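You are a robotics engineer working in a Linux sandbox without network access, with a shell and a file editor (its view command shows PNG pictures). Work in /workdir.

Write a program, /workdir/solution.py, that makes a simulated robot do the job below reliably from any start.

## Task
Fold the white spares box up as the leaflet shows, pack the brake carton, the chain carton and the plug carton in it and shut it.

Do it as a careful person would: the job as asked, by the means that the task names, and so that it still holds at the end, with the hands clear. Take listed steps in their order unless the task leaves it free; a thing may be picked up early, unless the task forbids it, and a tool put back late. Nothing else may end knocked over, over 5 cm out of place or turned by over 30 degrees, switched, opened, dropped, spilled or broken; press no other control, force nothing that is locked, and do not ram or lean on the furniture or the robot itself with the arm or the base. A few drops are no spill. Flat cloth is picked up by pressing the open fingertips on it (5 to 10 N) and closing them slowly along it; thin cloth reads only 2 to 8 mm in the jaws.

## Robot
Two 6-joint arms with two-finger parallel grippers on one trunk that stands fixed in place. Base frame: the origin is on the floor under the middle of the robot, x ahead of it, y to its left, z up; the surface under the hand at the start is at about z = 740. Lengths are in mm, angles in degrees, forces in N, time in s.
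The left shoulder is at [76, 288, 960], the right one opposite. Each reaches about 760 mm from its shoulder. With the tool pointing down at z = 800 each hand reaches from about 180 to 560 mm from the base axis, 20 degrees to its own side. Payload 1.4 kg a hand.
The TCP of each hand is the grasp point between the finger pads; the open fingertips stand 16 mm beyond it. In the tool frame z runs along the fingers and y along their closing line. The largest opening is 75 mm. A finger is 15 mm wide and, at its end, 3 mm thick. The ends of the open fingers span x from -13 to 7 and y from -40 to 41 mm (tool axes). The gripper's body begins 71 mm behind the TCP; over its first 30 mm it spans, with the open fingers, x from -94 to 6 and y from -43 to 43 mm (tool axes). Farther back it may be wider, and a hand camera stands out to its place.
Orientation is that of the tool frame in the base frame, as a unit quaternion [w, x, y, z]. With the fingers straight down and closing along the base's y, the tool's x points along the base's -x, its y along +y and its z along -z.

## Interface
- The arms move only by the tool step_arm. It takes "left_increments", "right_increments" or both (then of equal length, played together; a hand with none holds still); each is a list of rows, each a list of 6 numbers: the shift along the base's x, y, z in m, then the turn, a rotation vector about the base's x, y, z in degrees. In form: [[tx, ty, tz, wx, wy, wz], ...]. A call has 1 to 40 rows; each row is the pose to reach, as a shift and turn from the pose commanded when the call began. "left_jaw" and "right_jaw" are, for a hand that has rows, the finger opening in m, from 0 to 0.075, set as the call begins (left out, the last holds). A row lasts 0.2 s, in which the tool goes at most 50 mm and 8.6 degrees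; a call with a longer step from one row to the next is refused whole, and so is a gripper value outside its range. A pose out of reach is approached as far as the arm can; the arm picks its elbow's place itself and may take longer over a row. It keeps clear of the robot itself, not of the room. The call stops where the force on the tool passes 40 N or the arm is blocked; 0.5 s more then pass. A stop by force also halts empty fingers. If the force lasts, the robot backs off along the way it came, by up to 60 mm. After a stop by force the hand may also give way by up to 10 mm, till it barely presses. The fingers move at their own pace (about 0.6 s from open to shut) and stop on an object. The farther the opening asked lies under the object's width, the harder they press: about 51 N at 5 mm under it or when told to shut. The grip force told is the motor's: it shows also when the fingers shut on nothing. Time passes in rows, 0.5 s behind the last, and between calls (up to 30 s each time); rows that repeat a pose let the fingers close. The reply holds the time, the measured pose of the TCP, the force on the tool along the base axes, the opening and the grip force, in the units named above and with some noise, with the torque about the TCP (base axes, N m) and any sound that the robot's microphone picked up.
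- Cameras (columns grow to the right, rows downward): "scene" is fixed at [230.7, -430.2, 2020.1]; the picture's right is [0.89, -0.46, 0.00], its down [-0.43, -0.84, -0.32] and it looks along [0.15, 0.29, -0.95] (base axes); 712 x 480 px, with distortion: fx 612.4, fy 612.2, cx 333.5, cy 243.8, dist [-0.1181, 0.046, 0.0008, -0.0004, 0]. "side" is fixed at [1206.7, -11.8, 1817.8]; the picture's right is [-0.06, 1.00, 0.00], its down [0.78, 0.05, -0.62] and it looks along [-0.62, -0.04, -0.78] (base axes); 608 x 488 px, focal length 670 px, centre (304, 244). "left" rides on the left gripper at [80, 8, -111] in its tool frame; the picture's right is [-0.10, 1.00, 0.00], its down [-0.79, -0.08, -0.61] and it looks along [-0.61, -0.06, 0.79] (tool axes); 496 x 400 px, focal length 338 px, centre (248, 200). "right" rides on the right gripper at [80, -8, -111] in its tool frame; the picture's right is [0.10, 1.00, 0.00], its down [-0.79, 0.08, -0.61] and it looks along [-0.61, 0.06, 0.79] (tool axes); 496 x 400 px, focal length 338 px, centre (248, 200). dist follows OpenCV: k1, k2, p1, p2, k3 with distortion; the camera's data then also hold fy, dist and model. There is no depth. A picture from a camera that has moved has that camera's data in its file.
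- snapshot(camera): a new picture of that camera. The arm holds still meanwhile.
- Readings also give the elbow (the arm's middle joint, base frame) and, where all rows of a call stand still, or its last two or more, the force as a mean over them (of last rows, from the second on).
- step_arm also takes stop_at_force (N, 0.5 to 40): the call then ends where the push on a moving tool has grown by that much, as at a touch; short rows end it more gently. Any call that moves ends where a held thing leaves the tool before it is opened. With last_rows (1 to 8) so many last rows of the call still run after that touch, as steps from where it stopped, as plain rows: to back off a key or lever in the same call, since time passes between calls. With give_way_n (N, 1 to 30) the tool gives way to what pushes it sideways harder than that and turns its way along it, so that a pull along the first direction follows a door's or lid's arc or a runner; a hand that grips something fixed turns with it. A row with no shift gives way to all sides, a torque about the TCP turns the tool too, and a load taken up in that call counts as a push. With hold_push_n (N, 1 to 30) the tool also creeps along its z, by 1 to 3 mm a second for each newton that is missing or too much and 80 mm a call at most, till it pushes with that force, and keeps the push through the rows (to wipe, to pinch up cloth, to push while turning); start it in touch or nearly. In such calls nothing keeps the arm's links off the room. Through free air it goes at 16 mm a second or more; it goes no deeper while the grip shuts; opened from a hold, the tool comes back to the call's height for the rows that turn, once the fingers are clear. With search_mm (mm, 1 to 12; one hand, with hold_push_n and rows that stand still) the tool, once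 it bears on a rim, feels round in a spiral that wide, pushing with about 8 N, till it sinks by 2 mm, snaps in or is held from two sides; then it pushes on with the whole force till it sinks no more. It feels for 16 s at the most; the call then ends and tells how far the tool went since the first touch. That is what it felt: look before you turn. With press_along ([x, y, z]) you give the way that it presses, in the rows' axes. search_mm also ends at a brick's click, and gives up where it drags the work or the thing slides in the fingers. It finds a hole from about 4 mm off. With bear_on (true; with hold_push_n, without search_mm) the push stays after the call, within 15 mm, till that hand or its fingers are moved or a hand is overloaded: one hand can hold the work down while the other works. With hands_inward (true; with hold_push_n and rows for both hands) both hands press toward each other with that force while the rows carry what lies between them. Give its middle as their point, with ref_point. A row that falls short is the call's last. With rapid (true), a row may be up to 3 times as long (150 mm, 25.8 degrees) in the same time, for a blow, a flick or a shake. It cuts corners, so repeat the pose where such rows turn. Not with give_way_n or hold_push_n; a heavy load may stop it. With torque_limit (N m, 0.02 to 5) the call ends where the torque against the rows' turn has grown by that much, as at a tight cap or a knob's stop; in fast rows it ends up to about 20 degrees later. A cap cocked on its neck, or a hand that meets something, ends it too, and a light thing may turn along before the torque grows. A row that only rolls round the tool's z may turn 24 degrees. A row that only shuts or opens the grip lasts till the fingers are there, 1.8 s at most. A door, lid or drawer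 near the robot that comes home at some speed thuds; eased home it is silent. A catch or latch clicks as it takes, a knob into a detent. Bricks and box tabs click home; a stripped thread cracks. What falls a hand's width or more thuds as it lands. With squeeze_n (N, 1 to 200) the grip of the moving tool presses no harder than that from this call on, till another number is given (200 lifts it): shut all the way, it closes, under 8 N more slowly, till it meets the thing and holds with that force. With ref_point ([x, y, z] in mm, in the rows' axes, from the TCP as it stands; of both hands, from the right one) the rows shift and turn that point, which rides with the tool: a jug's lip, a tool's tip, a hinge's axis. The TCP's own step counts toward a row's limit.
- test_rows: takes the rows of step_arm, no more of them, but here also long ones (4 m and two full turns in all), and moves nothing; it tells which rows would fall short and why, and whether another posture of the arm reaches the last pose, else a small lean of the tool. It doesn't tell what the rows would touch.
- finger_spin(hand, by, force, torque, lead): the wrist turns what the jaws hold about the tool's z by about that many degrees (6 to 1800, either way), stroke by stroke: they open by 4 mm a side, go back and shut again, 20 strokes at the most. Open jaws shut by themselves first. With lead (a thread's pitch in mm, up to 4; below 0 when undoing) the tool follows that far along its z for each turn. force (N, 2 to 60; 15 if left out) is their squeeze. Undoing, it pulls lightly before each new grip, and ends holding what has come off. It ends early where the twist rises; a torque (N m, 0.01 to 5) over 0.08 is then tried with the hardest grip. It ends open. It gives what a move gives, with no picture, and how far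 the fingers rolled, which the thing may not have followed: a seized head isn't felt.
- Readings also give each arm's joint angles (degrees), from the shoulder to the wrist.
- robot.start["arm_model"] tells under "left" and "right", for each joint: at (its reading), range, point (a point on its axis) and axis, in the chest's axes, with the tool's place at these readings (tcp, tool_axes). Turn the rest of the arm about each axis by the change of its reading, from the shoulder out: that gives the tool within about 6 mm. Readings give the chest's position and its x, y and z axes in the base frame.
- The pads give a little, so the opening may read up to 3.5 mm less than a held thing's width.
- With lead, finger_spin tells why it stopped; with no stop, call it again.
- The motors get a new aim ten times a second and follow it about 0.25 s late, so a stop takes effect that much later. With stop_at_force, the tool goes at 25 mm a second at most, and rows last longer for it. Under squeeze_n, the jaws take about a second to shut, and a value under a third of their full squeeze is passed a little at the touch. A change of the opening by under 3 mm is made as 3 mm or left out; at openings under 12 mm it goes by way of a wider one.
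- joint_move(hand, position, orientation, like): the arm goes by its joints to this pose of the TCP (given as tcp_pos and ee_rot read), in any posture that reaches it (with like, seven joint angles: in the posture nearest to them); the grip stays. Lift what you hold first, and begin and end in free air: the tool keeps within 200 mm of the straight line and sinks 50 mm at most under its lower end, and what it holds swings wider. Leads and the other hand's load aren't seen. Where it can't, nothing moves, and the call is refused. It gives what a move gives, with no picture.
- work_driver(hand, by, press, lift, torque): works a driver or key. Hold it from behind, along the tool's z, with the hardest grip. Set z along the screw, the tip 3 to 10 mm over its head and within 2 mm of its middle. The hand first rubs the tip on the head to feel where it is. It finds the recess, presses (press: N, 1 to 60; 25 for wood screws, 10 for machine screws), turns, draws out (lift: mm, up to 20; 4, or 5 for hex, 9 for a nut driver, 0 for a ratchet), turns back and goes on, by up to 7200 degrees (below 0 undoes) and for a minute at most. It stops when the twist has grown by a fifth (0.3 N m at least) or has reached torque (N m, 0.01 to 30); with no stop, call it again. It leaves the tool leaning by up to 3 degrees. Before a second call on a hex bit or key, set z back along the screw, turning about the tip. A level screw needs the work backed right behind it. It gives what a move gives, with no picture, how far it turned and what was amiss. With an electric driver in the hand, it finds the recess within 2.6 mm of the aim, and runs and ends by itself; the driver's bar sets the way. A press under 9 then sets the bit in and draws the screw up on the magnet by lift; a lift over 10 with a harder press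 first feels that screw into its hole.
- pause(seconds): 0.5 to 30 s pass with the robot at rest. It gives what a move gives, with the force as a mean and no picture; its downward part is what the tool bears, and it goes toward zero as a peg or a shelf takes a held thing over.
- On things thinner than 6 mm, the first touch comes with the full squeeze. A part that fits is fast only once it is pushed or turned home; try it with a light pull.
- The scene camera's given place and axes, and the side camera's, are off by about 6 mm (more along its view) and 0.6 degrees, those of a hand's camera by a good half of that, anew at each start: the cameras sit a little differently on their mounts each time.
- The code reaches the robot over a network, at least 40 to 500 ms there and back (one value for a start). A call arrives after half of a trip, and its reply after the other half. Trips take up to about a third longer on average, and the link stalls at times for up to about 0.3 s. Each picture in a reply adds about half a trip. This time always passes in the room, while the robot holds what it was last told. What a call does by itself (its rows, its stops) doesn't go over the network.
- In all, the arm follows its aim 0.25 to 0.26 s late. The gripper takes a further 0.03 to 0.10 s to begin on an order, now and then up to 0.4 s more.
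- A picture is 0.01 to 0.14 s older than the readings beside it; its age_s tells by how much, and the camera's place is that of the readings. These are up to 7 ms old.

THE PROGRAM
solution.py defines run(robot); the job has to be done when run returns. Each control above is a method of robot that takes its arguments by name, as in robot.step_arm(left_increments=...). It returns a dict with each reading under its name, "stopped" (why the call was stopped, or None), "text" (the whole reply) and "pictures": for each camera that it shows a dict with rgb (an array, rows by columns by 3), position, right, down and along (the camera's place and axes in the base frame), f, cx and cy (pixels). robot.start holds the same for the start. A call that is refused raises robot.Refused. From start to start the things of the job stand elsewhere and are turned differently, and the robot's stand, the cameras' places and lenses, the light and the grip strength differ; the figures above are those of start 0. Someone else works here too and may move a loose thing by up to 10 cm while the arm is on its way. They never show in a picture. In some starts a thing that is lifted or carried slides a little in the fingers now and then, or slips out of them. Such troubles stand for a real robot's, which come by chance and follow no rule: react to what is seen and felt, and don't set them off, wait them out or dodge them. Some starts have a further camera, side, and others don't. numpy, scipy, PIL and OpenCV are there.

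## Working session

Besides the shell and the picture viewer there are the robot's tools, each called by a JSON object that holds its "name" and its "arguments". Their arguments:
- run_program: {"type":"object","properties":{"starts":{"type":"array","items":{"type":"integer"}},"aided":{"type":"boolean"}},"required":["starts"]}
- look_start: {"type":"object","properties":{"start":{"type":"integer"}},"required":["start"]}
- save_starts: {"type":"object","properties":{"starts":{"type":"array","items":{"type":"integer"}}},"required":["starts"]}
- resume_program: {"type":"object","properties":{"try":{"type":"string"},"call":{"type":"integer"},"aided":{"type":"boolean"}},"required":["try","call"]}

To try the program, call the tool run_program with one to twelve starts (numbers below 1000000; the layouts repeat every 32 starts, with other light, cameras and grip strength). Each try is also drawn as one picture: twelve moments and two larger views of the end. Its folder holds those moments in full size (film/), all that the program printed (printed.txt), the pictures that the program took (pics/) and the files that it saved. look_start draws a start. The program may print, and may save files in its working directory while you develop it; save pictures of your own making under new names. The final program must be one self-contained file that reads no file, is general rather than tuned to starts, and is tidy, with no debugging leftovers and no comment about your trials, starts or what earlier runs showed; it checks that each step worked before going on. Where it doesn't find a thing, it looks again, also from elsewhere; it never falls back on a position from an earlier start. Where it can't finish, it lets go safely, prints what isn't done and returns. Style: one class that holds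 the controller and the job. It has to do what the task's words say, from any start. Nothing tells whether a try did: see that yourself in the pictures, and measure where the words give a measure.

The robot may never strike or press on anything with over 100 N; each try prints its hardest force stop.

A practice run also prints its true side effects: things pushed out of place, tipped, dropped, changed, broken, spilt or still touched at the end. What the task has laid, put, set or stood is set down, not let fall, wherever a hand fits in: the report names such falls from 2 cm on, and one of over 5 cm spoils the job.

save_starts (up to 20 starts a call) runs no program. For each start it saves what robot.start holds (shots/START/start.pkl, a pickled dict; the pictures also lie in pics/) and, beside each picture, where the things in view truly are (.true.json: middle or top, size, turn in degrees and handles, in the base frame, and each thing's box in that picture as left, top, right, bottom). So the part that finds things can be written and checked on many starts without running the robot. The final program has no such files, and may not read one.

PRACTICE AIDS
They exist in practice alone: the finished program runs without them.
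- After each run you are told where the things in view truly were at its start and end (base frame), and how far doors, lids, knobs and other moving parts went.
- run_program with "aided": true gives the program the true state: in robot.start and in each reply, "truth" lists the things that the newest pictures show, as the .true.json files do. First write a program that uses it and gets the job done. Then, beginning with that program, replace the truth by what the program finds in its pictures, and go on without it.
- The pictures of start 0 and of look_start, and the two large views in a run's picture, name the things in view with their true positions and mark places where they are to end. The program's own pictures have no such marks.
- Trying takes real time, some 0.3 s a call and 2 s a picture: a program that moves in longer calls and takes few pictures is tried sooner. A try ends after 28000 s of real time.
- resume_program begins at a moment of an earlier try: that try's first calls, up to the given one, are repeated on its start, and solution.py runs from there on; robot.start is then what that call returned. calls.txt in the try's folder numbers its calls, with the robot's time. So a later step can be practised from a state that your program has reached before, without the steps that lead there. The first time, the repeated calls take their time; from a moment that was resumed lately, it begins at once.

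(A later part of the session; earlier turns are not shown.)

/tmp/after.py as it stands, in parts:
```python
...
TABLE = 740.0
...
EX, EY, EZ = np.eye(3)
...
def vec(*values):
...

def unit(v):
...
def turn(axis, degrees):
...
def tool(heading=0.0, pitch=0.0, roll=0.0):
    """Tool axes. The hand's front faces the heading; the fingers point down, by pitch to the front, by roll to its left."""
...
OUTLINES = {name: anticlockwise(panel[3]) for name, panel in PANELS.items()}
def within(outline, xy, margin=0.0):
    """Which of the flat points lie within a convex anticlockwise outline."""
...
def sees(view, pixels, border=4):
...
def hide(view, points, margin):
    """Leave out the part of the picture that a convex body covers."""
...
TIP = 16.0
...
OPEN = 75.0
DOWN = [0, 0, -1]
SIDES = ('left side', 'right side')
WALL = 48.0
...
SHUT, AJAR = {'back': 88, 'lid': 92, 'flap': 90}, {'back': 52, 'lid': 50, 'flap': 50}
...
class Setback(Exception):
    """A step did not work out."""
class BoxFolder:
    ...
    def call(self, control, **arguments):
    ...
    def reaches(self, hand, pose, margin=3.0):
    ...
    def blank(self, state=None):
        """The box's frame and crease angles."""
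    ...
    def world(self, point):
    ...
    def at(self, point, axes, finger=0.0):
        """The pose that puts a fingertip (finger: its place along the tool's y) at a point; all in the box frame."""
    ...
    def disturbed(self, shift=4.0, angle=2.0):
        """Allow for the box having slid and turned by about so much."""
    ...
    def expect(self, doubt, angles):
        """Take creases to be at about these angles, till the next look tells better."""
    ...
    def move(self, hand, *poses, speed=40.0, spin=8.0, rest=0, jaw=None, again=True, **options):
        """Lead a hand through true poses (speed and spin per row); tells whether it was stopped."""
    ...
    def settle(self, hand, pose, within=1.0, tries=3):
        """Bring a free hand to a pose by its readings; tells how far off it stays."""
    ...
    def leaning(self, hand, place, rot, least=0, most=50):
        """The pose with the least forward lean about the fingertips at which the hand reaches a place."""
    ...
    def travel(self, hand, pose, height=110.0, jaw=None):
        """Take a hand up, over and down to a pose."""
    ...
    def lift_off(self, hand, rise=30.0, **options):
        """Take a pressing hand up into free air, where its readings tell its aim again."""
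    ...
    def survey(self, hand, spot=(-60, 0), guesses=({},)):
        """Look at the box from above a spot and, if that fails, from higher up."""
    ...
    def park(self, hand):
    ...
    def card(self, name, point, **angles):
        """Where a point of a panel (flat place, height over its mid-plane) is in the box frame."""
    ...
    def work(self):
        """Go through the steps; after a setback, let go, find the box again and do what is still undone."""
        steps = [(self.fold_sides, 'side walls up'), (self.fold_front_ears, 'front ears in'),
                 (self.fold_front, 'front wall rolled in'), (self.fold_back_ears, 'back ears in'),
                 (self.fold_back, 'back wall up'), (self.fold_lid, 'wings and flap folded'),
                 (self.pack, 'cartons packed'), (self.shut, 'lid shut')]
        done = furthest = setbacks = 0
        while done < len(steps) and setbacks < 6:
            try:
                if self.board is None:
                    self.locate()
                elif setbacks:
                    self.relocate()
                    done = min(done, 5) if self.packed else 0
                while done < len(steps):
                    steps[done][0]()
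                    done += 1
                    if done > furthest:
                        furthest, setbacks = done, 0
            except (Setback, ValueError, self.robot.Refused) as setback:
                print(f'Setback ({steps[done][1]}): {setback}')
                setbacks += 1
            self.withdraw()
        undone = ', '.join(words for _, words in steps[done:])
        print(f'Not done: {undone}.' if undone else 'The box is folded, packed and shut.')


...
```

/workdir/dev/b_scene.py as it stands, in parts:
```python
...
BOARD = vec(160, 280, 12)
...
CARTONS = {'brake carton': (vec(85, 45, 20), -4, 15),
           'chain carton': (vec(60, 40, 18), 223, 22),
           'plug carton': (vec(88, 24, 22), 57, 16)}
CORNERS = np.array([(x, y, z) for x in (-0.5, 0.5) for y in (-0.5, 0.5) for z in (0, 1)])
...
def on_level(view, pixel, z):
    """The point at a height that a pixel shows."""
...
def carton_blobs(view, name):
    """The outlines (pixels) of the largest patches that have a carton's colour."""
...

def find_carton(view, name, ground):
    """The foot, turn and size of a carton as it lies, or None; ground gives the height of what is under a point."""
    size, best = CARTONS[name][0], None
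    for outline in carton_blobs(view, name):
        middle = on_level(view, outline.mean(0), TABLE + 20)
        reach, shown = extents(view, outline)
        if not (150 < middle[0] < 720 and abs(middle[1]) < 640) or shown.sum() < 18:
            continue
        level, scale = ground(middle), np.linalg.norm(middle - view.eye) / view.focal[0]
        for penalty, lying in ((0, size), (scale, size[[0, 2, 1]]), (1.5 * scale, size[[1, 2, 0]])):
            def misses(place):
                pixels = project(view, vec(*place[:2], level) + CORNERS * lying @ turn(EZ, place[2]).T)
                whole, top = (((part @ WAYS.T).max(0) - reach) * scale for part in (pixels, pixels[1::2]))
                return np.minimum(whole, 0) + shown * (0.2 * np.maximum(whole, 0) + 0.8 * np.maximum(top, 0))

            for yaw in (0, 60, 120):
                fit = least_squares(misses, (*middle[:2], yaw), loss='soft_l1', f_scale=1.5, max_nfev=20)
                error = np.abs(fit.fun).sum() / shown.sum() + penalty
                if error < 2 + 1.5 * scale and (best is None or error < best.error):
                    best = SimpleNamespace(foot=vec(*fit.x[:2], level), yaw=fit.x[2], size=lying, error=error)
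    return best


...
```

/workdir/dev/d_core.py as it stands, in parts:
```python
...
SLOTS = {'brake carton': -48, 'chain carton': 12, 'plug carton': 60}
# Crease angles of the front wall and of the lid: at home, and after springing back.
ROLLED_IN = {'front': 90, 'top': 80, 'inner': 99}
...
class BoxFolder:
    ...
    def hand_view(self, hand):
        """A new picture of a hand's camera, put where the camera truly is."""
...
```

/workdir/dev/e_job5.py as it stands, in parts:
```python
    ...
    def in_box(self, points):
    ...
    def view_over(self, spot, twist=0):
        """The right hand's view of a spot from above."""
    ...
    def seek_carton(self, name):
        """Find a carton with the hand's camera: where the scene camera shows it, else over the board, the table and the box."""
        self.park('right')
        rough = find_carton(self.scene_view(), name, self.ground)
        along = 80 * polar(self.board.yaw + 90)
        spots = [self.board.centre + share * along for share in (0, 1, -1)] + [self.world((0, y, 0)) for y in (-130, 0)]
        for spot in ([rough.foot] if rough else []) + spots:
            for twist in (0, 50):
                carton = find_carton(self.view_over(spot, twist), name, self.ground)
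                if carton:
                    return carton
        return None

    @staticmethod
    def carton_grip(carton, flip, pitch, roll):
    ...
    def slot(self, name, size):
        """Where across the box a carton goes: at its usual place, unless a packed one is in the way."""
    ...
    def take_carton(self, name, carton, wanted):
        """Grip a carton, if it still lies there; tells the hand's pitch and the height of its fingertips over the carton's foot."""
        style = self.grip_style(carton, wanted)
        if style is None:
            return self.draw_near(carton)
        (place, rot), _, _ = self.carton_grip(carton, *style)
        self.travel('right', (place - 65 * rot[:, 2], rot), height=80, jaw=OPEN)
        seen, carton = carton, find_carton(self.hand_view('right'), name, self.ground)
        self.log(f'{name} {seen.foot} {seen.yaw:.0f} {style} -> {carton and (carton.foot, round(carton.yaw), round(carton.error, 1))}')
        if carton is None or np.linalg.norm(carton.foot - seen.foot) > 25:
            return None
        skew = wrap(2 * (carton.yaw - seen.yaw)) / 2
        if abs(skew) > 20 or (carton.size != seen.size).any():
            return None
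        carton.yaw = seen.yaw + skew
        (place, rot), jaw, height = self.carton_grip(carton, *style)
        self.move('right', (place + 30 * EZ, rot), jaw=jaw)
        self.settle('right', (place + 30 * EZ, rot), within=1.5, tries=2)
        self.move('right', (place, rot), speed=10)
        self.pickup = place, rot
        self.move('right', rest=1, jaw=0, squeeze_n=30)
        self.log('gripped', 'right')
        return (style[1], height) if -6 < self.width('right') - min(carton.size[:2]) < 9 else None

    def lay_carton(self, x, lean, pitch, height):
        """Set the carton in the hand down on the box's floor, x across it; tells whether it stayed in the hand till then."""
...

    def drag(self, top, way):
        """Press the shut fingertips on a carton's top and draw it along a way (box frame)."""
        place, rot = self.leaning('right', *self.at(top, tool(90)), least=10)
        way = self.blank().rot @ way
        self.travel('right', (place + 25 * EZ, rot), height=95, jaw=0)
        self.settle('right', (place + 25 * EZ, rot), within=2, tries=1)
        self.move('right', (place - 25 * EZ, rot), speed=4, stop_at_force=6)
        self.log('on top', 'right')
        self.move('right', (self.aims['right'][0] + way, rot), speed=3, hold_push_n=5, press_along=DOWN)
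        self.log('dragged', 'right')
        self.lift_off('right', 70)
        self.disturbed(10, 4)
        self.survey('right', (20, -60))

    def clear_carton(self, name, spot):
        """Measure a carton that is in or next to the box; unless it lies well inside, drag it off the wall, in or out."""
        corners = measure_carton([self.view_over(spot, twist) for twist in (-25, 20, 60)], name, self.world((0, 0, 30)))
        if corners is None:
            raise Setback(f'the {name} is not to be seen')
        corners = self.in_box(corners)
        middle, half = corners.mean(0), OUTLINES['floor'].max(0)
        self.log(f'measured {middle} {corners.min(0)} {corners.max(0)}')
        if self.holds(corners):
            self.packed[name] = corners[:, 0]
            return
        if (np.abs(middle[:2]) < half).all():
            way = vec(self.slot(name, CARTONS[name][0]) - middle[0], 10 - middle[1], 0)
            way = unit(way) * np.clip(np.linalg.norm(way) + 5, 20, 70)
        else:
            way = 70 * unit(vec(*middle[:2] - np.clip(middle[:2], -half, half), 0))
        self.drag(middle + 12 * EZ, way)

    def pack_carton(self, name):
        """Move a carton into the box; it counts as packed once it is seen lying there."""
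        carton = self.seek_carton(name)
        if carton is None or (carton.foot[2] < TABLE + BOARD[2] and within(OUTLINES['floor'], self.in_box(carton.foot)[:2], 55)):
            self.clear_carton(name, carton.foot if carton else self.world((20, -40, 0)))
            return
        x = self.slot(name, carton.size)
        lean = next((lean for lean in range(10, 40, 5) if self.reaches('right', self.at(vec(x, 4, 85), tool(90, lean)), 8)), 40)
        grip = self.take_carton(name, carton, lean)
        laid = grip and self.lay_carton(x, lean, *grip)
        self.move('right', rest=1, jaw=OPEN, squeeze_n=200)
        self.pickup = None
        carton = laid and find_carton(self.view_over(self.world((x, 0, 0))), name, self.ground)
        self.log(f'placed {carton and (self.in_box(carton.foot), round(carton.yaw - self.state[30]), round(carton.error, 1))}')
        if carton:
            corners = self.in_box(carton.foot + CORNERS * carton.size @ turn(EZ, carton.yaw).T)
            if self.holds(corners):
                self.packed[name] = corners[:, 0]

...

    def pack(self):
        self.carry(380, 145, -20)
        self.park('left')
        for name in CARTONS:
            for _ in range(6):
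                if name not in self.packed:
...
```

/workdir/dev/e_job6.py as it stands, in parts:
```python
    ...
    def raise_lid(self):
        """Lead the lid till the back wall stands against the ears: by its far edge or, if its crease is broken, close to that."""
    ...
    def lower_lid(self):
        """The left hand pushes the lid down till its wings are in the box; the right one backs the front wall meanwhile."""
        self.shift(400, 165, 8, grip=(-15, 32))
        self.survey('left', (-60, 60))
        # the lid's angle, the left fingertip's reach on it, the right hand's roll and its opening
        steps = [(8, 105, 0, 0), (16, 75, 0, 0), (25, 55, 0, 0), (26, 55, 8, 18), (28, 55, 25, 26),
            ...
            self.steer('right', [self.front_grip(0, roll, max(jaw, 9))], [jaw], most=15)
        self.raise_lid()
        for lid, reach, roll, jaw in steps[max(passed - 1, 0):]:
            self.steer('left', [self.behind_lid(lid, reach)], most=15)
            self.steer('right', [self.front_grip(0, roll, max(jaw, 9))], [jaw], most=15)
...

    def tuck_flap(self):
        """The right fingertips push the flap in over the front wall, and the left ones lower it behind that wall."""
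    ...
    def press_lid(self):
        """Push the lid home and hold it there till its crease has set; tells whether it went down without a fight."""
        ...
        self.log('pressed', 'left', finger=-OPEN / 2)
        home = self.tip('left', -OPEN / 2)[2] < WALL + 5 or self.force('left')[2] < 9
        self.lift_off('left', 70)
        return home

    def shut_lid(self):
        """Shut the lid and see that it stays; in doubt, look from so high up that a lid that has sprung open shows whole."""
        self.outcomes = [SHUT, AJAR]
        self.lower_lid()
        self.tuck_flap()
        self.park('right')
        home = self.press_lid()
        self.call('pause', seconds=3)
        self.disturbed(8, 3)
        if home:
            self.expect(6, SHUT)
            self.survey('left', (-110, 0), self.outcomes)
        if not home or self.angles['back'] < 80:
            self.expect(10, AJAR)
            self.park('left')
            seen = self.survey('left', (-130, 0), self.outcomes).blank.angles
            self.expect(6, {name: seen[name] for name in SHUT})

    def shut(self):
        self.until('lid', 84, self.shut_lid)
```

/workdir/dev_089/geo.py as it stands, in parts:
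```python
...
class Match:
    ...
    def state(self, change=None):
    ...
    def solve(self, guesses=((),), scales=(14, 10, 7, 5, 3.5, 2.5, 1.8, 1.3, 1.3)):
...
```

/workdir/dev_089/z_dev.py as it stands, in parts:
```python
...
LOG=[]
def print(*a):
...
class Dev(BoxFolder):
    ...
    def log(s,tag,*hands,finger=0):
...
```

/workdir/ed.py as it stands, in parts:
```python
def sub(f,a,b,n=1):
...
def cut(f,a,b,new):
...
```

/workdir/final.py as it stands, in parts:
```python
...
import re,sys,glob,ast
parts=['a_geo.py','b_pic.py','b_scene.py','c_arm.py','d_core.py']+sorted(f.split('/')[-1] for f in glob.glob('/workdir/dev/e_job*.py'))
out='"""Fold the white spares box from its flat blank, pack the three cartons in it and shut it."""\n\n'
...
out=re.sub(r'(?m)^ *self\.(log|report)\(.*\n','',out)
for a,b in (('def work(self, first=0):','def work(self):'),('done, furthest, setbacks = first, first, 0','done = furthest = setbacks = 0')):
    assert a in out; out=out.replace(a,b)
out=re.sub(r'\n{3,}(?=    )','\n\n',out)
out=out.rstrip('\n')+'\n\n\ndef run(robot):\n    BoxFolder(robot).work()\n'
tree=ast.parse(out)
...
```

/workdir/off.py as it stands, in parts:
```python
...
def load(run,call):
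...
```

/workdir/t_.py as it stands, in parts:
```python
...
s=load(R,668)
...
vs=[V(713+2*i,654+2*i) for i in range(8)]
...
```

View /tmp/a.png

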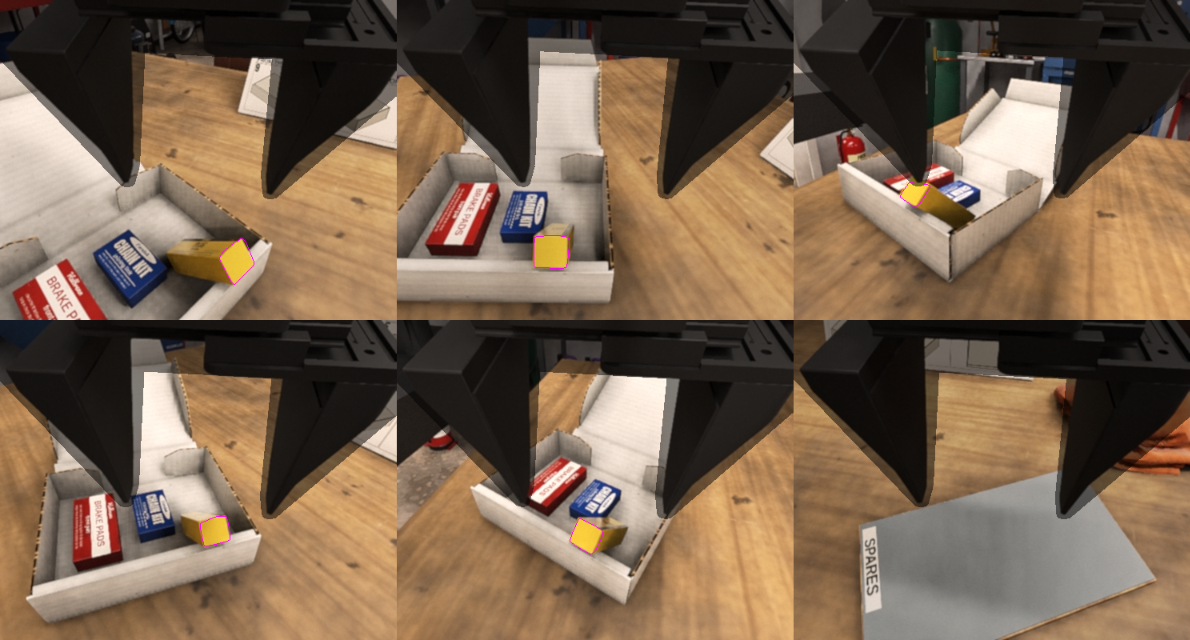

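```bash
cd /workdir; cp dev_089/b_scene.py dev/b_scene.py; cat >> dev/b_scene.py <<'EOF'


def carton_top(views, name, near):
    """Where the lines of sight to a carton that lies near a point meet, however it is tilted; None if they are too few."""
    lines = []
    for view in views:
        places = (on_level(view, (outline.min(0) + outline.max(0)) / 2, near[2]) for outline in carton_blobs(view, name))
        place = next((place for place in places if np.linalg.norm(place - near) < 200), None)
        if place is not None:
            ray = unit(place - view.eye)
            lines.append((np.eye(3) - np.outer(ray, ray), place))
    if len(lines) < 2:
        return None
    return np.linalg.solve(sum(across for across, _ in lines), sum(across @ place for across, place in lines))
EOF
python3 - <<'EOF'
from ed import *
t=open('dev/b_scene.py').read(); open('dev/b_scene.py','w').write(t.replace('\n\n\n\n','\n\n\n').replace('\n\n\n\n','\n\n\n')+'\n')
cut('e_job5.py',"    def clear_carton(","    def pack(self)",'''    def clear_carton(self, name, carton):
        """Look at a carton in or next to the box from three sides; unless it lies well inside, drag it off the wall, in or out."""
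        spot = carton.foot if carton else self.world((20, -40, 0))
        top = carton_top([self.view_over(spot, twist) for twist in (-25, 20, 60)], name, self.world((0, 0, 30)))
        if top is None:
            raise Setback(f'the {name} is not to be seen')
        top, half = self.in_box(top), OUTLINES['floor'].max(0)
        self.log(f'top {top} flat {carton and (self.in_box(carton.foot), carton.size, round(carton.error, 1))}')
        if carton and top[2] < 34:
            if self.count_in(name, carton):
                return
            top = self.in_box(carton.foot) + carton.size[2] * EZ
        if (np.abs(top[:2]) < half + 15 * (top[2] > WALL)).all():
            way = vec(self.slot(name, CARTONS[name][0]) - top[0], 10 - top[1], 0)
            self.drag(top, unit(way) * np.clip(np.linalg.norm(way) + 5, 20, 80))
        else:
            self.drag(top, 70 * unit(vec(*top[:2] - np.clip(top[:2], -half, half), 0)))

    def count_in(self, name, carton):
        """Count a carton as packed if it lies in the box, clear of the places that the lid, the wings and the flap go to."""
        corners = self.in_box(carton.foot + CORNERS * carton.size @ turn(EZ, carton.yaw).T)
        if (np.abs(corners - (0, 7, 0)) < (89, 70, WALL + 1)).all():
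            self.packed[name] = corners[:, 0]
        return name in self.packed

    def pack_carton(self, name):
        """Move a carton into the box, and see that it lies there."""
        carton = self.seek_carton(name)
        if carton is None or (carton.foot[2] < TABLE + BOARD[2] and within(OUTLINES['floor'], self.in_box(carton.foot)[:2], 55)):
            self.clear_carton(name, carton)
            return
        x = self.slot(name, carton.size)
        lean = next((lean for lean in range(10, 40, 5) if self.reaches('right', self.at(vec(x, 4, 85), tool(90, lean)), 8)), 40)
        grip = self.take_carton(name, carton, lean)
        laid = grip and self.lay_carton(x, lean, *grip)
        self.move('right', rest=1, jaw=OPEN, squeeze_n=200)
        self.pickup = None
        carton = laid and find_carton(self.view_over(self.world((x, 0, 0))), name, self.ground)
        self.log(f'placed {carton and (self.in_box(carton.foot), round(carton.yaw - self.state[30]), round(carton.error, 1))}')
        if carton:
            self.count_in(name, carton)

''')
EOF
python3 final.py /tmp/after.py; ./mk.sh x5.py 089_start48 642; python3 - <<'EOF'
t=open('t_.py').read(); t=t[:t.index('ims=[]')]+'''
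for n in CARTONS:
  for idx in ((5,6,7),(0,1)):
    k=carton_top([vs[i] for i in idx],n,s.world((0,0,30))); builtins.print(n,idx,None if k is None else s.in_box(k))
'''
open('t_.py','w').write(t)
EOF
python3 t_.py
```

```text
unused: [] | lines 1869 | longest 132
brake carton (5, 6, 7) [-39.4 -21.7  53.2]
brake carton (0, 1) [-51.   15.8  -4.9]
chain carton (5, 6, 7) [12.2  8.   8.6]
chain carton (0, 1) [14.5  8.2 13.3]
plug carton (5, 6, 7) [ 56.6 -73.1  64.6]
plug carton (0, 1) [ 56.8 -72.5  66.4]
```

```bash
cd /workdir; python3 - <<'EOF'
from ed import *
cut('b_scene.py',"def carton_top(",None,'''def carton_top(views, name, near):
    """Where the lines of sight to a carton that lies near a point meet, however it is tilted; None if they are too few."""
    lines = []
    for view in views:
        for outline in carton_blobs(view, name):
            middle = (outline.min(0) + outline.max(0)) / 2
            place = on_level(view, middle, near[2])
            if np.linalg.norm(place - near) < 200:
                ray, whole = unit(place - view.eye), sees(view, outline + 3 * unit(outline - middle), 1).all()
                lines.append(((1.0 if whole else 0.05) * (np.eye(3) - np.outer(ray, ray)), place))
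                break
    if len(lines) < 2:
        return None
    return np.linalg.solve(sum(across for across, _ in lines), sum(across @ place for across, place in lines))

''')
EOF
python3 final.py /tmp/after.py; ./mk.sh x5.py 089_start48 642; python3 t_.py
```

```text
unused: [] | lines 1871 | longest 132
brake carton (5, 6, 7) [-23.5 -41.5  61.4]
brake carton (0, 1) [-51.   15.8  -4.9]
chain carton (5, 6, 7) [12.2  8.   8.6]
chain carton (0, 1) [14.4 10.  14.8]
plug carton (5, 6, 7) [ 56.5 -72.8  65.8]
plug carton (0, 1) [ 56.8 -72.5  66.4]
```

{"name": "resume_program", "arguments": {"try": "089_start48", "call": 642, "aided": true}}

```text
start 48: the program ran to its end; ended at 1508 s after 282 calls; force stops 0; side effects: none; picture: runs/091_start48/film.png
truly, at the start (base frame, mm): white spares box middle [354.0, 87.0, 741.0], turned -120.0 degrees; brake carton middle [367.0, -193.0, 762.0], turned -145.0 degrees; white spares box inside top [355.0, 86.0, 743.0], turned -120.0 degrees; chain carton middle [410.0, -266.0, 761.0], turned -155.0 degrees; plug carton middle [454.0, -339.0, 763.0], turned -146.0 degrees; spares board middle [408.0, -262.0, 746.0], turned -149.0 degrees; white spares box right front ear middle [205.0, 34.0, 741.0], turned to -0.0 degrees (shut 90.0, open 0.0); white spares box front wall middle [266.0, 137.0, 741.0], turned to -0.0 degrees (shut 90.0, open 0.0); white spares box right side middle [293.0, -17.0, 741.0], turned to 0.0 degrees (shut 90.0, open 0.0); white spares box right lid wing middle [471.0, -108.0, 741.0], turned to 0.0 degrees (shut 90.0, open 0.0); white spares box wall top middle [243.0, 151.0, 741.0], turned to -0.0 degrees (shut 90.0, open 0.0); white spares box inner wall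 middle [220.0, 165.0, 741.0], turned to 0.0 degrees (shut 90.0, open 0.0); white spares box right back ear middle [380.0, -68.0, 741.0], turned to 0.0 degrees (shut 90.0, open 0.0); white spares box back wall middle [441.0, 36.0, 741.0], turned to -0.0 degrees (shut 90.0, open 0.0); white spares box left front ear middle [326.0, 243.0, 741.0], turned to -0.0 degrees (shut 90.0, open 0.0); white spares box left side middle [414.0, 191.0, 741.0], turned to 0.0 degrees (shut 90.0, open 0.0)
truly, at the end (base frame, mm): white spares box middle [381.0, 144.0, 741.0], turned -18.0 degrees; brake carton middle [334.0, 164.0, 753.0], turned -108.0 degrees; white spares box inside top [382.0, 145.0, 743.0], turned -18.0 degrees; chain carton middle [394.0, 148.0, 752.0], turned -107.0 degrees; plug carton middle [422.0, 110.0, 754.0], turned -106.0 degrees; white spares box left lid wing middle [331.0, 282.0, 840.0], turned to 92.8 degrees (shut 90.0, open 0.0); white spares box lid flap middle [423.0, 270.0, 917.0], turned to 59.1 degrees (shut 90.0, open 0.0); white spares box lid middle [423.0, 270.0, 834.0], turned to 51.8 degrees (shut 90.0, open 0.0); white spares box left back ear middle [339.0, 236.0, 765.0], turned to 86.6 degrees (shut 90.0, open 0.0); spares board middle [408.0, -262.0, 746.0], turned -149.0 degrees; white spares box back wall middle [412.0, 237.0, 752.0], turned to 27.0 degrees (shut 90.0, open 0.0); white spares box right lid wing middle [504.0, 225.0, 840.0], turned to 91.7 degrees (shut 90.0, open 0.0); white spares box left side middle [290.0, 174.0, 766.0], turned to 91.2 degrees (shut 90.0, open 0.0); white spares box right back ear middle [472.0, 195.0, 766.0], turned to 81.6 degrees (shut 90.0, open 0.0); orange t-shirt middle [653.0,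 -402.0, 775.0], its own corners (two of the hem, then the upper outer ends) [[648.0, -483.0, 742.0], [630.0, -407.0, 741.0], [751.0, -386.0, 741.0], [580.0, -463.0, 743.0]], the middle of its top edge [706.0, -311.0, 742.0], 17% lying open
truly, parts that move: white spares box right front ear turns from 90 (shut) to 0 (open) degrees: -0 at the start, -0 to 90.5 on the way, 89.6 at the end; white spares box front wall turns from 90 (shut) to 0 (open) degrees: -0 at the start, -0 to 90.5 on the way, 89.5 at the end; white spares box right side turns from 90 (shut) to 0 (open) degrees: 0 at the start, 0 to 89 on the way, 88.6 at the end; white spares box right lid wing turns from 90 (shut) to 0 (open) degrees: 0 at the start, 0 to 93.4 on the way, 91.7 at the end; white spares box wall top turns from 90 (shut) to 0 (open) degrees: -0 at the start, -0 to 84.3 on the way, 81.4 at the end; white spares box inner wall turns from 90 (shut) to 0 (open) degrees: 0 at the start, 0 to 98.6 on the way, 97.6 at the end; white spares box right back ear turns from 90 (shut) to 0 (open) degrees: 0 at the start, 0 to 90.1 on the way, 81.6 at the end; white spares box back wall turns from 90 (shut) to 0 (open) degrees: -0 at the start, -0 to 90.5 on the way, 27 at the end
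Setback (lid shut): the box is lost from sight
The box is folded, packed and shut.
```

```bash
cd /workdir; cut -c1-210 runs/091_start48/log.txt | grep -v "steer: r" | head -150
```

```text
[1041 #648] INJECT dropped: wt=84 iw=95
[1041 #648] STEP 6: 
[1073 #667] top [ 55.4 -73.6  64.9] flat (array([88.3, -5.8,  3. ]), array([88., 24., 22.]), np.float64(3.8)): 
   #669 stopped in row 13 (right hand): touch
[1080 #669] on top: r tip[ 54.4 -75.6  48.9] F[0 0 2] w0 
   #670 right hand SHORT: row 17 (row 17: the arm can't take that pose from this posture; short by 2.0 mm and 0.0 degrees)
[1084 #670] dragged: r tip[ 59.4 -36.7  47.6] F[-1 -4  6] w0  box(385, 164, -10, 0)
   #671 right hand SHORT: row 2 (row 2: the arm can't take that pose from this posture; short by 11.0 mm and 0.0 degrees)
   #673 look r 102/0.74 moved[ 3.4 24.2  8.7] wt=80±0(84) iw=99±0(95)
[1140 #705] top [ 52.9 -10.4  20.5] flat None: lid=-1 box(381, 168, -11, 0)
   #708 stopped in row 4 (right hand): touch
[1146 #708] on top: r tip[52.1 -9.5 38.9] F[-1 -3 -2] w0 
[1149 #709] dragged: r tip[61.6 12.3 24.6] F[ -5 -11   6] w0  box(385, 172, -9, 0)
   #710 right hand SHORT: row 5 (row 5: the arm can't take that pose from this posture; short by 8.0 mm and 0.0 degrees)
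   #712 look r 99/0.76 moved[7.7 5.8 1.8] wt=80±0(84) iw=99±0(95)
[1206 #744] top [ 50.7 -12.2  19.6] flat None: 
   #747 stopped in row 2 (right hand): touch
[1212 #747] on top: r tip[ 51.7 -12.7  41.2] F[-4 -4  1] w0 
   #748 right hand SHORT: row 9 (row 9: the arm is stretched; short by 1.0 mm and 0.0 degrees)
[1214 #748] dragged: r tip[66.9  7.4 23.4] F[-2 -4  4] w0 
   #749 right hand SHORT: row 3 (row 3: the arm is stretched; short by 15.0 mm and 0.0 degrees)
   #751 look r 86/0.71 moved[ 0.9  1.4 -0. ] wt=80±0(84) iw=99±0(95)
[1272 #783] top [ 48.2 -11.4  17.1] flat None: 
   #785 stopped in row 2 (right hand): touch
[1276 #785] on top: r tip[47.7 -9.8 41.3] F[-3 -5  0] w0 
   #786 right hand SHORT: row 8 (row 8: the arm is stretched; short by 0.0 mm and 0.0 degrees)
[1279 #786] dragged: r tip[63.2  4.  23.8] F[ 0 -3  5] w0 
   #787 right hand SHORT: row 3 (row 3: the arm is stretched; short by 15.0 mm and 0.0 degrees)
   #789 look r 84/0.69 moved[0.4 0.5 0.1] wt=80±0(84) iw=99±0(95)
[1314 #807] top [ 46.4 -17.7  22.4] flat (array([22.4, 21.5,  3. ]), array([88., 24., 22.]), np.float64(3.2)): 
[1320 #808] STEP 7: 
   #811 glance r 90/0.74 off[-3.3  2.  -0.6]
[1332 #815] held: r tip[-13.2 -73.4  30.7] F[-4 -6 -1] w9 iw=96 box(385, 168, -9, 0)
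[1336 #818] carried [400. 165.   8.]: r tip[-12.6 -73.9  32.7] F[-5 -4 -1] w9 wt=83 iw=97 box(395, 161, 9, 1)
   #820 look l 98/0.77 moved[-2.3  2.3  1.1] 
[1347 #822] lid up: l tip[-11.1  76.1 163.3] F[4 2 1] w75 bw=87 lid=7 box(395, 162, 9, 1)
[1349 #823] steer: l tip[-10.2  65.2 156.4] F[-1  1  0] w75 bw=90
[1352 #825] steer: l tip[ -9.7  57.4 122.6] F[1 2 4] w75 lbe=90 lid=15
[1354 #827] steer: l tip[-10.   56.  100.1] F[1 4 3] w75 rbe=90 lid=21
[1356 #829] steer: l tip[-10.1  55.4  98.7] F[-4  2  3] w75 lid=22 box(395, 161, 9, 0)
[1359 #831] steer: l tip[-9.6 54.  98.4] F[4 2 0] w75 lid=24
[1362 #833] steer: l tip[-9.8 48.  95.5] F[0 4 2] w75 lid=28
[1365 #835] steer: l tip[-9.9 38.6 87.8] F[-2  3  2] w75 lid=43
[1368 #837] steer: l tip[-10.   26.5  81. ] F[-1  3  3] w75 lid=60
[1370 #839] steer: l tip[-10.4  19.3  80.8] F[-1  4  1] w75 lid=64
[1372 #841] steer: l tip[-10.9  15.6  78.6] F[0 4 5] w75 lid=66
[1375 #843] INJECT no tuck:  box(394, 168, 9, 0)
[1384 #847] steer: l tip[-10.3  11.9  56.4] F[-2  3  7] w75 lid=84 box(395, 165, 9, 0)
[1385 #848] steer: l tip[-10.5  11.1  53.9] F[-3  6 14] w75 lid=86 box(395, 164, 9, 0)
[1386 #849] steer: l tip[-10.5  11.1  53.1] F[-2  7 18] w75 
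[1392 #850] pressed: l tip[-10.1  10.   53. ] F[-1  5 14] w75  box(395, 162, 9, 0)
   #854 look l 112/0.70 moved[-2.5 -5.7  0.4] rbe=81±3(89) bw=73±3(70) lid=96±6(58) flap=90±6(48)
   #857 look l 139/0.85 moved[ 1.3 -0.1  0.2] rbe=81±3(86) lw=92±3(93)
   #860 glance r 66/0.77 off[ 0.9 -2.5 -2.8]
[1422 #863] held: r tip[-13.9 -72.8  32.3] F[0 0 1] w9 rw=92 iw=97 rbe=86 bw=51 lbe=88 lid=50 flap=48 box(394, 160, 10, 0)
[1427 #867] carried [400. 165.   8.]: r tip[-15.4 -72.6  35.9] F[1 0 1] w9 wt=82 iw=99 box(398, 161, 9, 1)
   #869 look l FAILED (np.int64(23), np.float64(0.91))
   #871 look l FAILED (np.int64(23), np.float64(0.95))
Setback (lid shut): the box is lost from sight
[1446 #878] located [402.3 163.2   8.1] 157/0.81: iw=98 box(397, 162, 9, 0)
   #880 look l 109/0.89 moved[1.1 1.  0. ] rbe=81±14(86) rs=93±3(89) bw=88±11(50) lid=92±11(50) rw=95±13(92)
[1455 #880] STEP 5: 
[1455 #880] STEP 6: 
   #894 look l FAILED (np.int64(0), np.float64(0.0))
   #896 look l FAILED (np.int64(95), np.float64(0.54))
   #898 look l 148/0.74 moved[-0.1  0.1  0.4] rbe=81±20(86) ls=87±3(91) bw=87±10(50) lid=93±9(50) rw=102±19(92)
[1478 #905] pinched: l tip[-98.2   3.8  28.1] F[-3  3  4] w3 bw=11 lbe=84 lid=93 flap=61 box(400, 166, 11, 0)
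[1485 #910] carried [380. 145. -20.]: l tip[-95.4   4.1  30.7] F[-3  0  5] w2 rbe=81 bw=15 lbe=86 lid=90 box(381, 144, -18, 1)
[1489 #913] let go: bw=27 lid=52 flap=59 box(381, 144, -18, 0)
   #914 look l FAILED (np.int64(30), np.float64(0.56))
   #916 look l 159/0.68 moved[5.7 0.8 1.7] ls=86±3(91) bw=92±3(27) lid=88±3(52) rw=111±18(92) flap=55±3(59)
[1499 #918] STEP 7: 
The box is folded, packed and shut.
```

```bash
cd /workdir; cat > /tmp/e.py <<'EOF'
import sys; sys.path.insert(0,'/workdir')
from ed import *
cut('e_job5.py',"    def drag(","    def count_in(",'''    def drag(self, top, way):
        """Press the shut fingertips on a carton's top and draw it along a way (box frame)."""
        ends = [self.leaning('right', *self.at(end + 60 * EZ, tool(90)), least=10)[1] for end in (top, top + way)]
        rot = max(ends, key=lambda rot: rot[2, 2])
        place = self.world(top) - TIP * rot[:, 2]
        self.travel('right', (place + 30 * EZ, rot), height=95, jaw=0)
        self.settle('right', (place + 12 * EZ, rot), within=2, tries=2)
        self.move('right', rest=6, hold_push_n=5, press_along=DOWN)
        self.log('on top', 'right')
        self.move('right', (self.aims['right'][0] + self.blank().rot @ way, rot), speed=3, hold_push_n=5, press_along=DOWN)
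        self.log('dragged', 'right')
        self.lift_off('right', 60)
        self.disturbed(15, 5)
        self.survey('right', (20, -60))

    def clear_carton(self, name, spot):
        """Look at a carton in or next to the box from three sides; unless it lies well inside, drag it off the wall, in or out."""
        views = [self.view_over(spot, twist) for twist in (-25, 20, 60)]
        top = carton_top(views, name, self.world((0, 0, 30)))
        if top is None:
            raise Setback(f'the {name} is not to be seen')
        top, half = self.in_box(top), OUTLINES['floor'].max(0)
        inside = (np.abs(top[:2]) < half + 15 * (top[2] > WALL)).all()
        for view, wall in product(views, ('front', *SIDES) if inside else ()):
            hide(view, np.array([self.world(self.card(wall, (*xy, z))) for xy in OUTLINES[wall] for z in (-2, 6)]), 3)
        flat = min(filter(None, (find_carton(view, name, self.ground) for view in views)), key=lambda c: c.error, default=None)
        self.log(f'top {top} flat {flat and (self.in_box(flat.foot), flat.size, round(flat.yaw - self.state[30]), round(flat.error, 1))}')
        if flat and top[2] < 34 and np.linalg.norm((self.in_box(flat.foot) - top)[:2]) < 25:
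            if self.count_in(name, flat):
                return
            top = self.in_box(flat.foot) + flat.size[2] * EZ
        if inside:
            way = vec(self.slot(name, CARTONS[name][0]) - top[0], 10 - top[1], 0)
            self.drag(top, unit(way) * np.clip(np.linalg.norm(way) + 8, 20, 80))
        else:
            self.drag(top, 70 * unit(vec(*top[:2] - np.clip(top[:2], -half, half), 0)))

''')
sub('e_job5.py',"self.clear_carton(name, carton)","self.clear_carton(name, carton.foot if carton else self.world((20, -40, 0)))")
sub('e_job6.py',"        self.survey('left', (-60, 60))\n","        self.survey('left', (-60, 60) if self.angles['lid'] < 20 else (-130, 0))\n")
sub('e_job6.py',"        self.raise_lid()\n","        self.raise_lid()\n        self.expect(10, AJAR)\n")
sub('e_job6.py',"< WALL + 5 or","< WALL + 4 or")
cut('e_job6.py',"    def shut_lid(",None,'''    def shut_lid(self):
        """Shut the lid; tells whether it was felt to go home and is seen to stay there."""
        self.outcomes = [SHUT, AJAR]
        self.lower_lid()
        self.tuck_flap()
        self.park('right')
        home = self.press_lid()
        self.call('pause', seconds=3)
        self.disturbed(8, 3)
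        if home:
            self.expect(6, SHUT)
            self.survey('left', (-110, 0), self.outcomes)
        return home and self.angles['back'] >= 80 and self.angles['lid'] >= 84

    def lid_hides_cartons(self):
        """Look from the front whether the lid covers the cartons; if not, see from the side how it stands."""
        self.expect(10, AJAR)
        self.park('left')
        view = self.view_over(self.world((0, -30, 0)), 20)
        self.park('right')
        outlines = [outline for name in ('chain carton', 'plug carton') for outline in carton_blobs(view, name)]
        seen = [self.in_box(on_level(view, outline.mean(0), TABLE + 20)) for outline in outlines]
        self.log(f'blobs {seen}')
        if not any(within(OUTLINES['floor'], place[:2]) for place in seen):
            self.expect(6, SHUT)
            return True
        self.survey('left', (-130, 0), ({}, {'back': 30}, {'back': 35, 'lid': 10}))
        return False

    def shut(self):
        for _ in range(3):
            if (self.angles['lid'] >= 20 and self.lid_hides_cartons()) or self.shut_lid():
                return
        raise Setback('the lid springs open')
''')
sub('e_job7.py',"done = min(done, 5) if self.packed else 0","done = done if self.packed else 0")
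EOF
python3 /tmp/e.py; python3 final.py /tmp/after.py; sed -i 's/^SPOT=.*/SPOT=(122,-20,14); CLOSE=True/' dev/x5.py; cat >> dev/x5.py <<'EOF'
    s.log(f'final {s.lid_hides_cartons()}')
EOF
./mk.sh x5.py 089_start48 642; ls runs/091_start48/pics/*.png | sed 's|.*/||' | sort -n | head -50 | tr '\n' ' '; echo;  grep snapshot runs/091_start48/calls.txt | awk '$1>642' | head -50 | cut -d' ' -f1 | tr '\n' ' '
```

```text
unused: [] | lines 1890 | longest 132
711_scene.png 713_right.png 715_right.png 717_right.png 719_right.png 721_right.png 723_right.png 725_right.png 727_right.png 733_right.png 735_scene.png 737_right.png 739_right.png 741_right.png 743_right.png 745_right.png 747_right.png 749_right.png 751_right.png 753_right.png 755_right.png 757_right.png 759_right.png 761_right.png 763_right.png 765_right.png 773_right.png 775_scene.png 777_right.png 779_right.png 781_right.png 783_right.png 785_right.png 787_right.png 789_right.png 791_right.png 793_right.png 795_right.png 797_right.png 799_right.png 801_right.png 803_right.png 805_right.png 812_right.png 815_scene.png 817_right.png 819_right.png 821_right.png 823_right.png 825_right.png 
651 653 655 657 659 661 663 665 667 673 675 677 679 681 683 685 687 689 691 693 695 697 699 701 703 705 712 714 716 718 720 722 724 726 728 730 732 734 736 738 740 742 744 751 753 755 757 759 761 763 
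```

```bash
cd /workdir; cat > t_.py <<'EOF'
from off import *
import builtins,json,cv2,time,glob
R='091_start48'
pics=sorted(glob.glob(f'runs/{R}/pics/*.png'),key=lambda p:int(p.split('/')[-1].split('_')[0]))
calls=[int(l.split()[0]) for l in open(f'runs/{R}/calls.txt') if l.strip().endswith('snapshot') and int(l.split()[0])>642]
P=dict(zip(calls,pics))
def V(call):
    j=json.load(open(P[call][:-3]+'json')); j['rgb']=cv2.imread(P[call])[...,::-1]
    t=load(R,call); t.call=lambda *a,**k:{'pictures':{'right':j}}; return t.hand_view('right')
ims=[]
for end in (667,705,744,783,807):
    s=load(R,end); vs=[V(end-4),V(end-2),V(end)]; it=iter(vs); s.view_over=lambda *a:next(it); s.drag=lambda t,w:builtins.print('drag',t,w)
    s.packed.pop('plug carton',None); s.clear_carton('plug carton',None); builtins.print(S.LOG[-1],list(s.packed))
    if end==705:
        for v in vs:
            im=v.rgb[...,::-1].astype(np.uint8).copy(); im[v.blind>0]//=2
            for o in carton_blobs(v,'plug carton'): cv2.polylines(im,[o.astype(np.int32)],True,(255,0,255),1)
            ims.append(cv2.rotate(im,cv2.ROTATE_180))
cv2.imwrite('/tmp/a.png',cv2.resize(np.hstack(ims),None,fx=.8,fy=.8))
EOF
python3 t_.py
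```

```text
drag [ 55.4 -73.6  64.9] [ 4.4 79.9  0. ]
[1073 #667] top [ 55.4 -73.6  64.9] flat (array([ 51.3, -70.5,   3. ]), array([88., 24., 22.]), 98, np.float64(1.7)):  ['brake carton', 'chain carton']
drag [ 52.9 -10.4  20.5] [ 9.7 28.   0. ]
[1140 #705] top [ 52.9 -10.4  20.5] flat None:  ['brake carton', 'chain carton']
drag [ 50.7 -12.2  19.6] [12.4 29.6  0. ]
[1206 #744] top [ 50.7 -12.2  19.6] flat None:  ['brake carton', 'chain carton']
drag [ 48.2 -11.4  17.1] [15.6 28.4  0. ]
[1272 #783] top [ 48.2 -11.4  17.1] flat None:  ['brake carton', 'chain carton']
[1314 #807] top [ 46.4 -17.7  22.4] flat (array([ 47.5, -13.4,   3. ]), array([88., 24., 22.]), 87, np.float64(2.8)):  ['brake carton', 'chain carton', 'plug carton']
```

View /tmp/a.png

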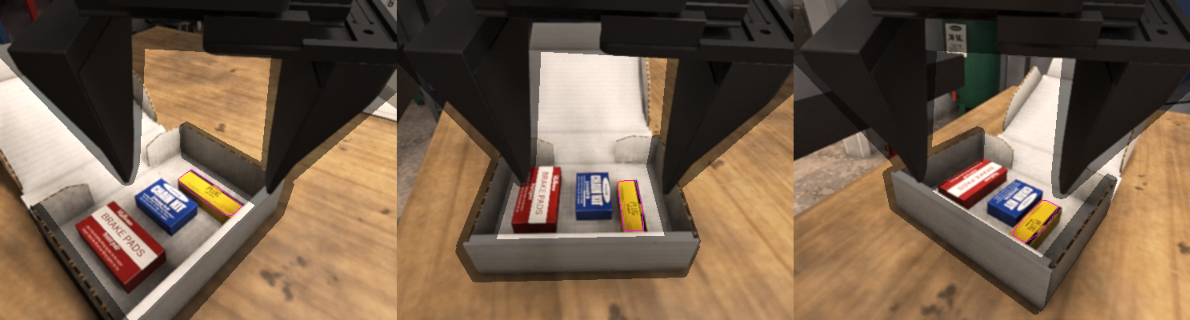

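```bash
cd /workdir; python3 - <<'EOF'
from ed import *
sub('b_scene.py',"def find_carton(view, name, ground):","def find_carton(view, name, ground, slack=0.0):")
sub('b_scene.py','''"""The foot, turn and size of a carton as it lies, or None; ground gives the height of what is under a point."""''','''"""The foot, turn and size of a carton as it lies, or None.

    ground gives the height of what is under a point; slack lets a carton pass that shows a less coloured face."""''')
sub('b_scene.py',"if error < 2 + 1.5 * scale and","if error < 2 + 1.5 * scale + slack and")
t=open('t_.py').read(); t=t[:t.index('ims=[]')]+'''
for c in (653,655,665,677,679,693,695,697,699,701,703,705,740,742,744):
    s=load(R,c); k=find_carton(V(c),'plug carton',s.ground,6); builtins.print(c,k and (s.in_box(k.foot),k.size,round(k.yaw-s.state[30]),round(k.error,1)))
'''
open('t2_.py','w').write(t)
EOF
./mk.sh x5.py 089_start48 642; python3 t2_.py
```

```text
653 (array([ 49.1, -85.3,   3. ]), array([24., 22., 88.]), 72, np.float64(6.4))
655 (array([ 64.8, -86. ,   3. ]), array([24., 22., 88.]), 103, np.float64(6.4))
665 (array([ 58.5, -88.2,   3. ]), array([24., 22., 88.]), 89, np.float64(6.4))
677 (array([55.7, -1.5,  3. ]), array([88., 24., 22.]), 83, np.float64(5.6))
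679 (array([48.2,  7. ,  3. ]), array([88., 24., 22.]), -78, np.float64(6.7))
693 (array([53.7, -0.4,  3. ]), array([88., 24., 22.]), 83, np.float64(5.6))
695 None
697 (array([54.3, -1.3,  3. ]), array([88., 24., 22.]), 82, np.float64(4.7))
699 (array([49.9,  0.9,  3. ]), array([88., 24., 22.]), 95, np.float64(7.1))
701 (array([53.9, -5.2,  3. ]), array([88., 24., 22.]), -98, np.float64(3.9))
703 (array([ 41.8, -57. ,   3. ]), array([24., 22., 88.]), 88, np.float64(5.4))
705 (array([48.7,  3.8,  3. ]), array([88., 24., 22.]), 101, np.float64(6.7))
740 (array([50.4, -9.1,  3. ]), array([88., 24., 22.]), 83, np.float64(4.0))
742 (array([ 38.5, -57.7,   3. ]), array([24., 22., 88.]), 87, np.float64(5.3))
744 (array([46.2,  5.8,  3. ]), array([88., 24., 22.]), -78, np.float64(6.8))
```

```bash
cd /workdir; python3 - <<'EOF'
from ed import *
sub('d_core.py',"# Crease angles of the front","SLACK = 3.0\n# Crease angles of the front")
cut('e_job5.py',"        for spot in ([rough.foot]","    @staticmethod",'''        views = []
        for spot, twist in product(([rough.foot] if rough else []) + spots, (0, 50)):
            views.append(self.view_over(spot, twist))
            carton = find_carton(views[-1], name, self.ground)
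            if carton:
                return carton
        return next(iter(self.likely_cartons(views, name)), None)

    def likely_cartons(self, views, name):
        """What may be a carton in some views, whichever face it shows; the best match comes first."""
        return sorted(filter(None, (find_carton(view, name, self.ground, SLACK) for view in views)), key=lambda carton: carton.error)

''')
sub('e_job5.py',"find_carton(self.hand_view('right'), name, self.ground)\n        self.log(f'{name}","find_carton(self.hand_view('right'), name, self.ground, SLACK)\n        self.log(f'{name}")
sub('e_job5.py',"find_carton(self.view_over(self.world((x, 0, 0))), name, self.ground)","find_carton(self.view_over(self.world((x, 0, 0))), name, self.ground, SLACK)")
cut('e_job5.py',"        flat = min(filter","        if inside:",'''        for flat in self.likely_cartons(views, name):
            self.log(f'flat {(self.in_box(flat.foot), flat.size, round(flat.yaw - self.state[30]), round(flat.error, 1))}')
            flat_top = self.in_box(flat.foot) + flat.size[2] * EZ
            if np.linalg.norm((flat_top - top) / (25, 25, 18)) < 1:
                if self.count_in(name, flat):
                    return
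                top = flat_top
                break
        self.log(f'top {top}')
''')
sub('e_job5.py',"return sorted(filter(None, (find_carton(view, name, self.ground, SLACK) for view in views)), key=lambda carton: carton.error)","cartons = (find_carton(view, name, self.ground, SLACK) for view in views)\n        return sorted(filter(None, cartons), key=lambda carton: carton.error)")
EOF
python3 final.py /tmp/after.py; ./mk.sh x5.py 089_start48 642; python3 t_.py
```

```text
unused: [] | lines 1901 | longest 132
drag [ 55.4 -73.6  64.9] [ 4.4 79.9  0. ]
[1073 #667] top [ 55.4 -73.6  64.9]:  ['brake carton', 'chain carton']
[1140 #705] flat (array([53.9, -5.2,  3. ]), array([88., 24., 22.]), -98, np.float64(3.9)):  ['brake carton', 'chain carton', 'plug carton']
[1206 #744] flat (array([51. , -9.4,  3. ]), array([88., 24., 22.]), -98, np.float64(3.9)):  ['brake carton', 'chain carton', 'plug carton']
drag [ 51.5 -24.8  25. ] [10.4 42.6  0. ]
[1272 #783] top [ 51.5 -24.8  25. ]:  ['brake carton', 'chain carton']
[1314 #807] flat (array([ 47.5, -13.4,   3. ]), array([88., 24., 22.]), 87, np.float64(2.8)):  ['brake carton', 'chain carton', 'plug carton']
```

{"name": "resume_program", "arguments": {"try": "089_start48", "call": 642, "aided": true}}

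```text
start 48: the program ran to its end; ended at 1319 s after 163 calls; force stops 0; side effects: none; picture: runs/092_start48/film.png
truly, at the start (base frame, mm): white spares box middle [354.0, 87.0, 741.0], turned -120.0 degrees; brake carton middle [367.0, -193.0, 762.0], turned -145.0 degrees; white spares box inside top [355.0, 86.0, 743.0], turned -120.0 degrees; chain carton middle [410.0, -266.0, 761.0], turned -155.0 degrees; plug carton middle [454.0, -339.0, 763.0], turned -146.0 degrees; spares board middle [408.0, -262.0, 746.0], turned -149.0 degrees; white spares box right front ear middle [205.0, 34.0, 741.0], turned to -0.0 degrees (shut 90.0, open 0.0); white spares box front wall middle [266.0, 137.0, 741.0], turned to -0.0 degrees (shut 90.0, open 0.0); white spares box right side middle [293.0, -17.0, 741.0], turned to 0.0 degrees (shut 90.0, open 0.0); white spares box right lid wing middle [471.0, -108.0, 741.0], turned to 0.0 degrees (shut 90.0, open 0.0); white spares box wall top middle [243.0, 151.0, 741.0], turned to -0.0 degrees (shut 90.0, open 0.0); white spares box inner wall middle [220.0, 165.0, 741.0], turned to 0.0 degrees (shut 90.0, open 0.0); white spares box right back ear middle [380.0, -68.0, 741.0], turned to 0.0 degrees (shut 90.0, open 0.0); white spares box back wall middle [441.0, 36.0, 741.0], turned to -0.0 degrees (shut 90.0, open 0.0); white spares box left front ear middle [326.0, 243.0, 741.0], turned to -0.0 degrees (shut 90.0, open 0.0); white spares box left side middle [414.0, 191.0, 741.0], turned to 0.0 degrees (shut 90.0, open 0.0)
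truly, at the end (base frame, mm): white spares box middle [400.0, 159.0, 741.0], turned 7.0 degrees; brake carton middle [350.0, 157.0, 753.0], turned -82.0 degrees; white spares box inside top [400.0, 161.0, 743.0], turned 7.0 degrees; chain carton middle [410.0, 169.0, 752.0], turned -82.0 degrees; plug carton middle [463.0, 164.0, 754.0], turned -83.0 degrees; spares board middle [408.0, -262.0, 746.0], turned -149.0 degrees; white spares box back wall middle [391.0, 236.0, 766.0], turned to 87.4 degrees (shut 90.0, open 0.0); white spares box right back ear middle [460.0, 241.0, 766.0], turned to 89.4 degrees (shut 90.0, open 0.0); white spares box lid middle [400.0, 166.0, 790.0], turned to 92.6 degrees (shut 90.0, open 0.0); white spares box left lid wing middle [309.0, 152.0, 771.0], turned to 92.3 degrees (shut 90.0, open 0.0); white spares box left side middle [305.0, 147.0, 766.0], turned to 91.2 degrees (shut 90.0, open 0.0); orange t-shirt middle [653.0, -402.0, 775.0], its own corners (two of the hem, then the upper outer ends) [[648.0, -483.0, 742.0], [630.0, -407.0, 741.0], [751.0, -386.0, 741.0], [580.0, -463.0, 743.0]], the middle of its top edge [706.0, -311.0, 742.0], 17% lying open; white spares box right lid wing middle [490.0, 175.0, 771.0], turned to 92.4 degrees (shut 90.0, open 0.0); white spares box right side middle [496.0, 172.0, 766.0], turned to 89.2 degrees (shut 90.0, open 0.0)
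truly, parts that move: white spares box right front ear turns from 90 (shut) to 0 (open) degrees: -0 at the start, -0 to 89.6 on the way, 89.6 at the end; white spares box front wall turns from 90 (shut) to 0 (open) degrees: -0 at the start, -0 to 90.5 on the way, 89.5 at the end; white spares box right side turns from 90 (shut) to 0 (open) degrees: 0 at the start, 0 to 89.2 on the way, 89.2 at the end; white spares box right lid wing turns from 90 (shut) to 0 (open) degrees: 0 at the start, 0 to 93.4 on the way, 92.4 at the end; white spares box wall top turns from 90 (shut) to 0 (open) degrees: -0 at the start, -0 to 82 on the way, 81.4 at the end; white spares box inner wall turns from 90 (shut) to 0 (open) degrees: 0 at the start, 0 to 98.7 on the way, 97.7 at the end; white spares box right back ear turns from 90 (shut) to 0 (open) degrees: 0 at the start, 0 to 90.1 on the way, 89.4 at the end; white spares box back wall turns from 90 (shut) to 0 (open) degrees: -0 at the start, -0 to 90.5 on the way, 87.4 at the end
The box is folded, packed and shut.
```

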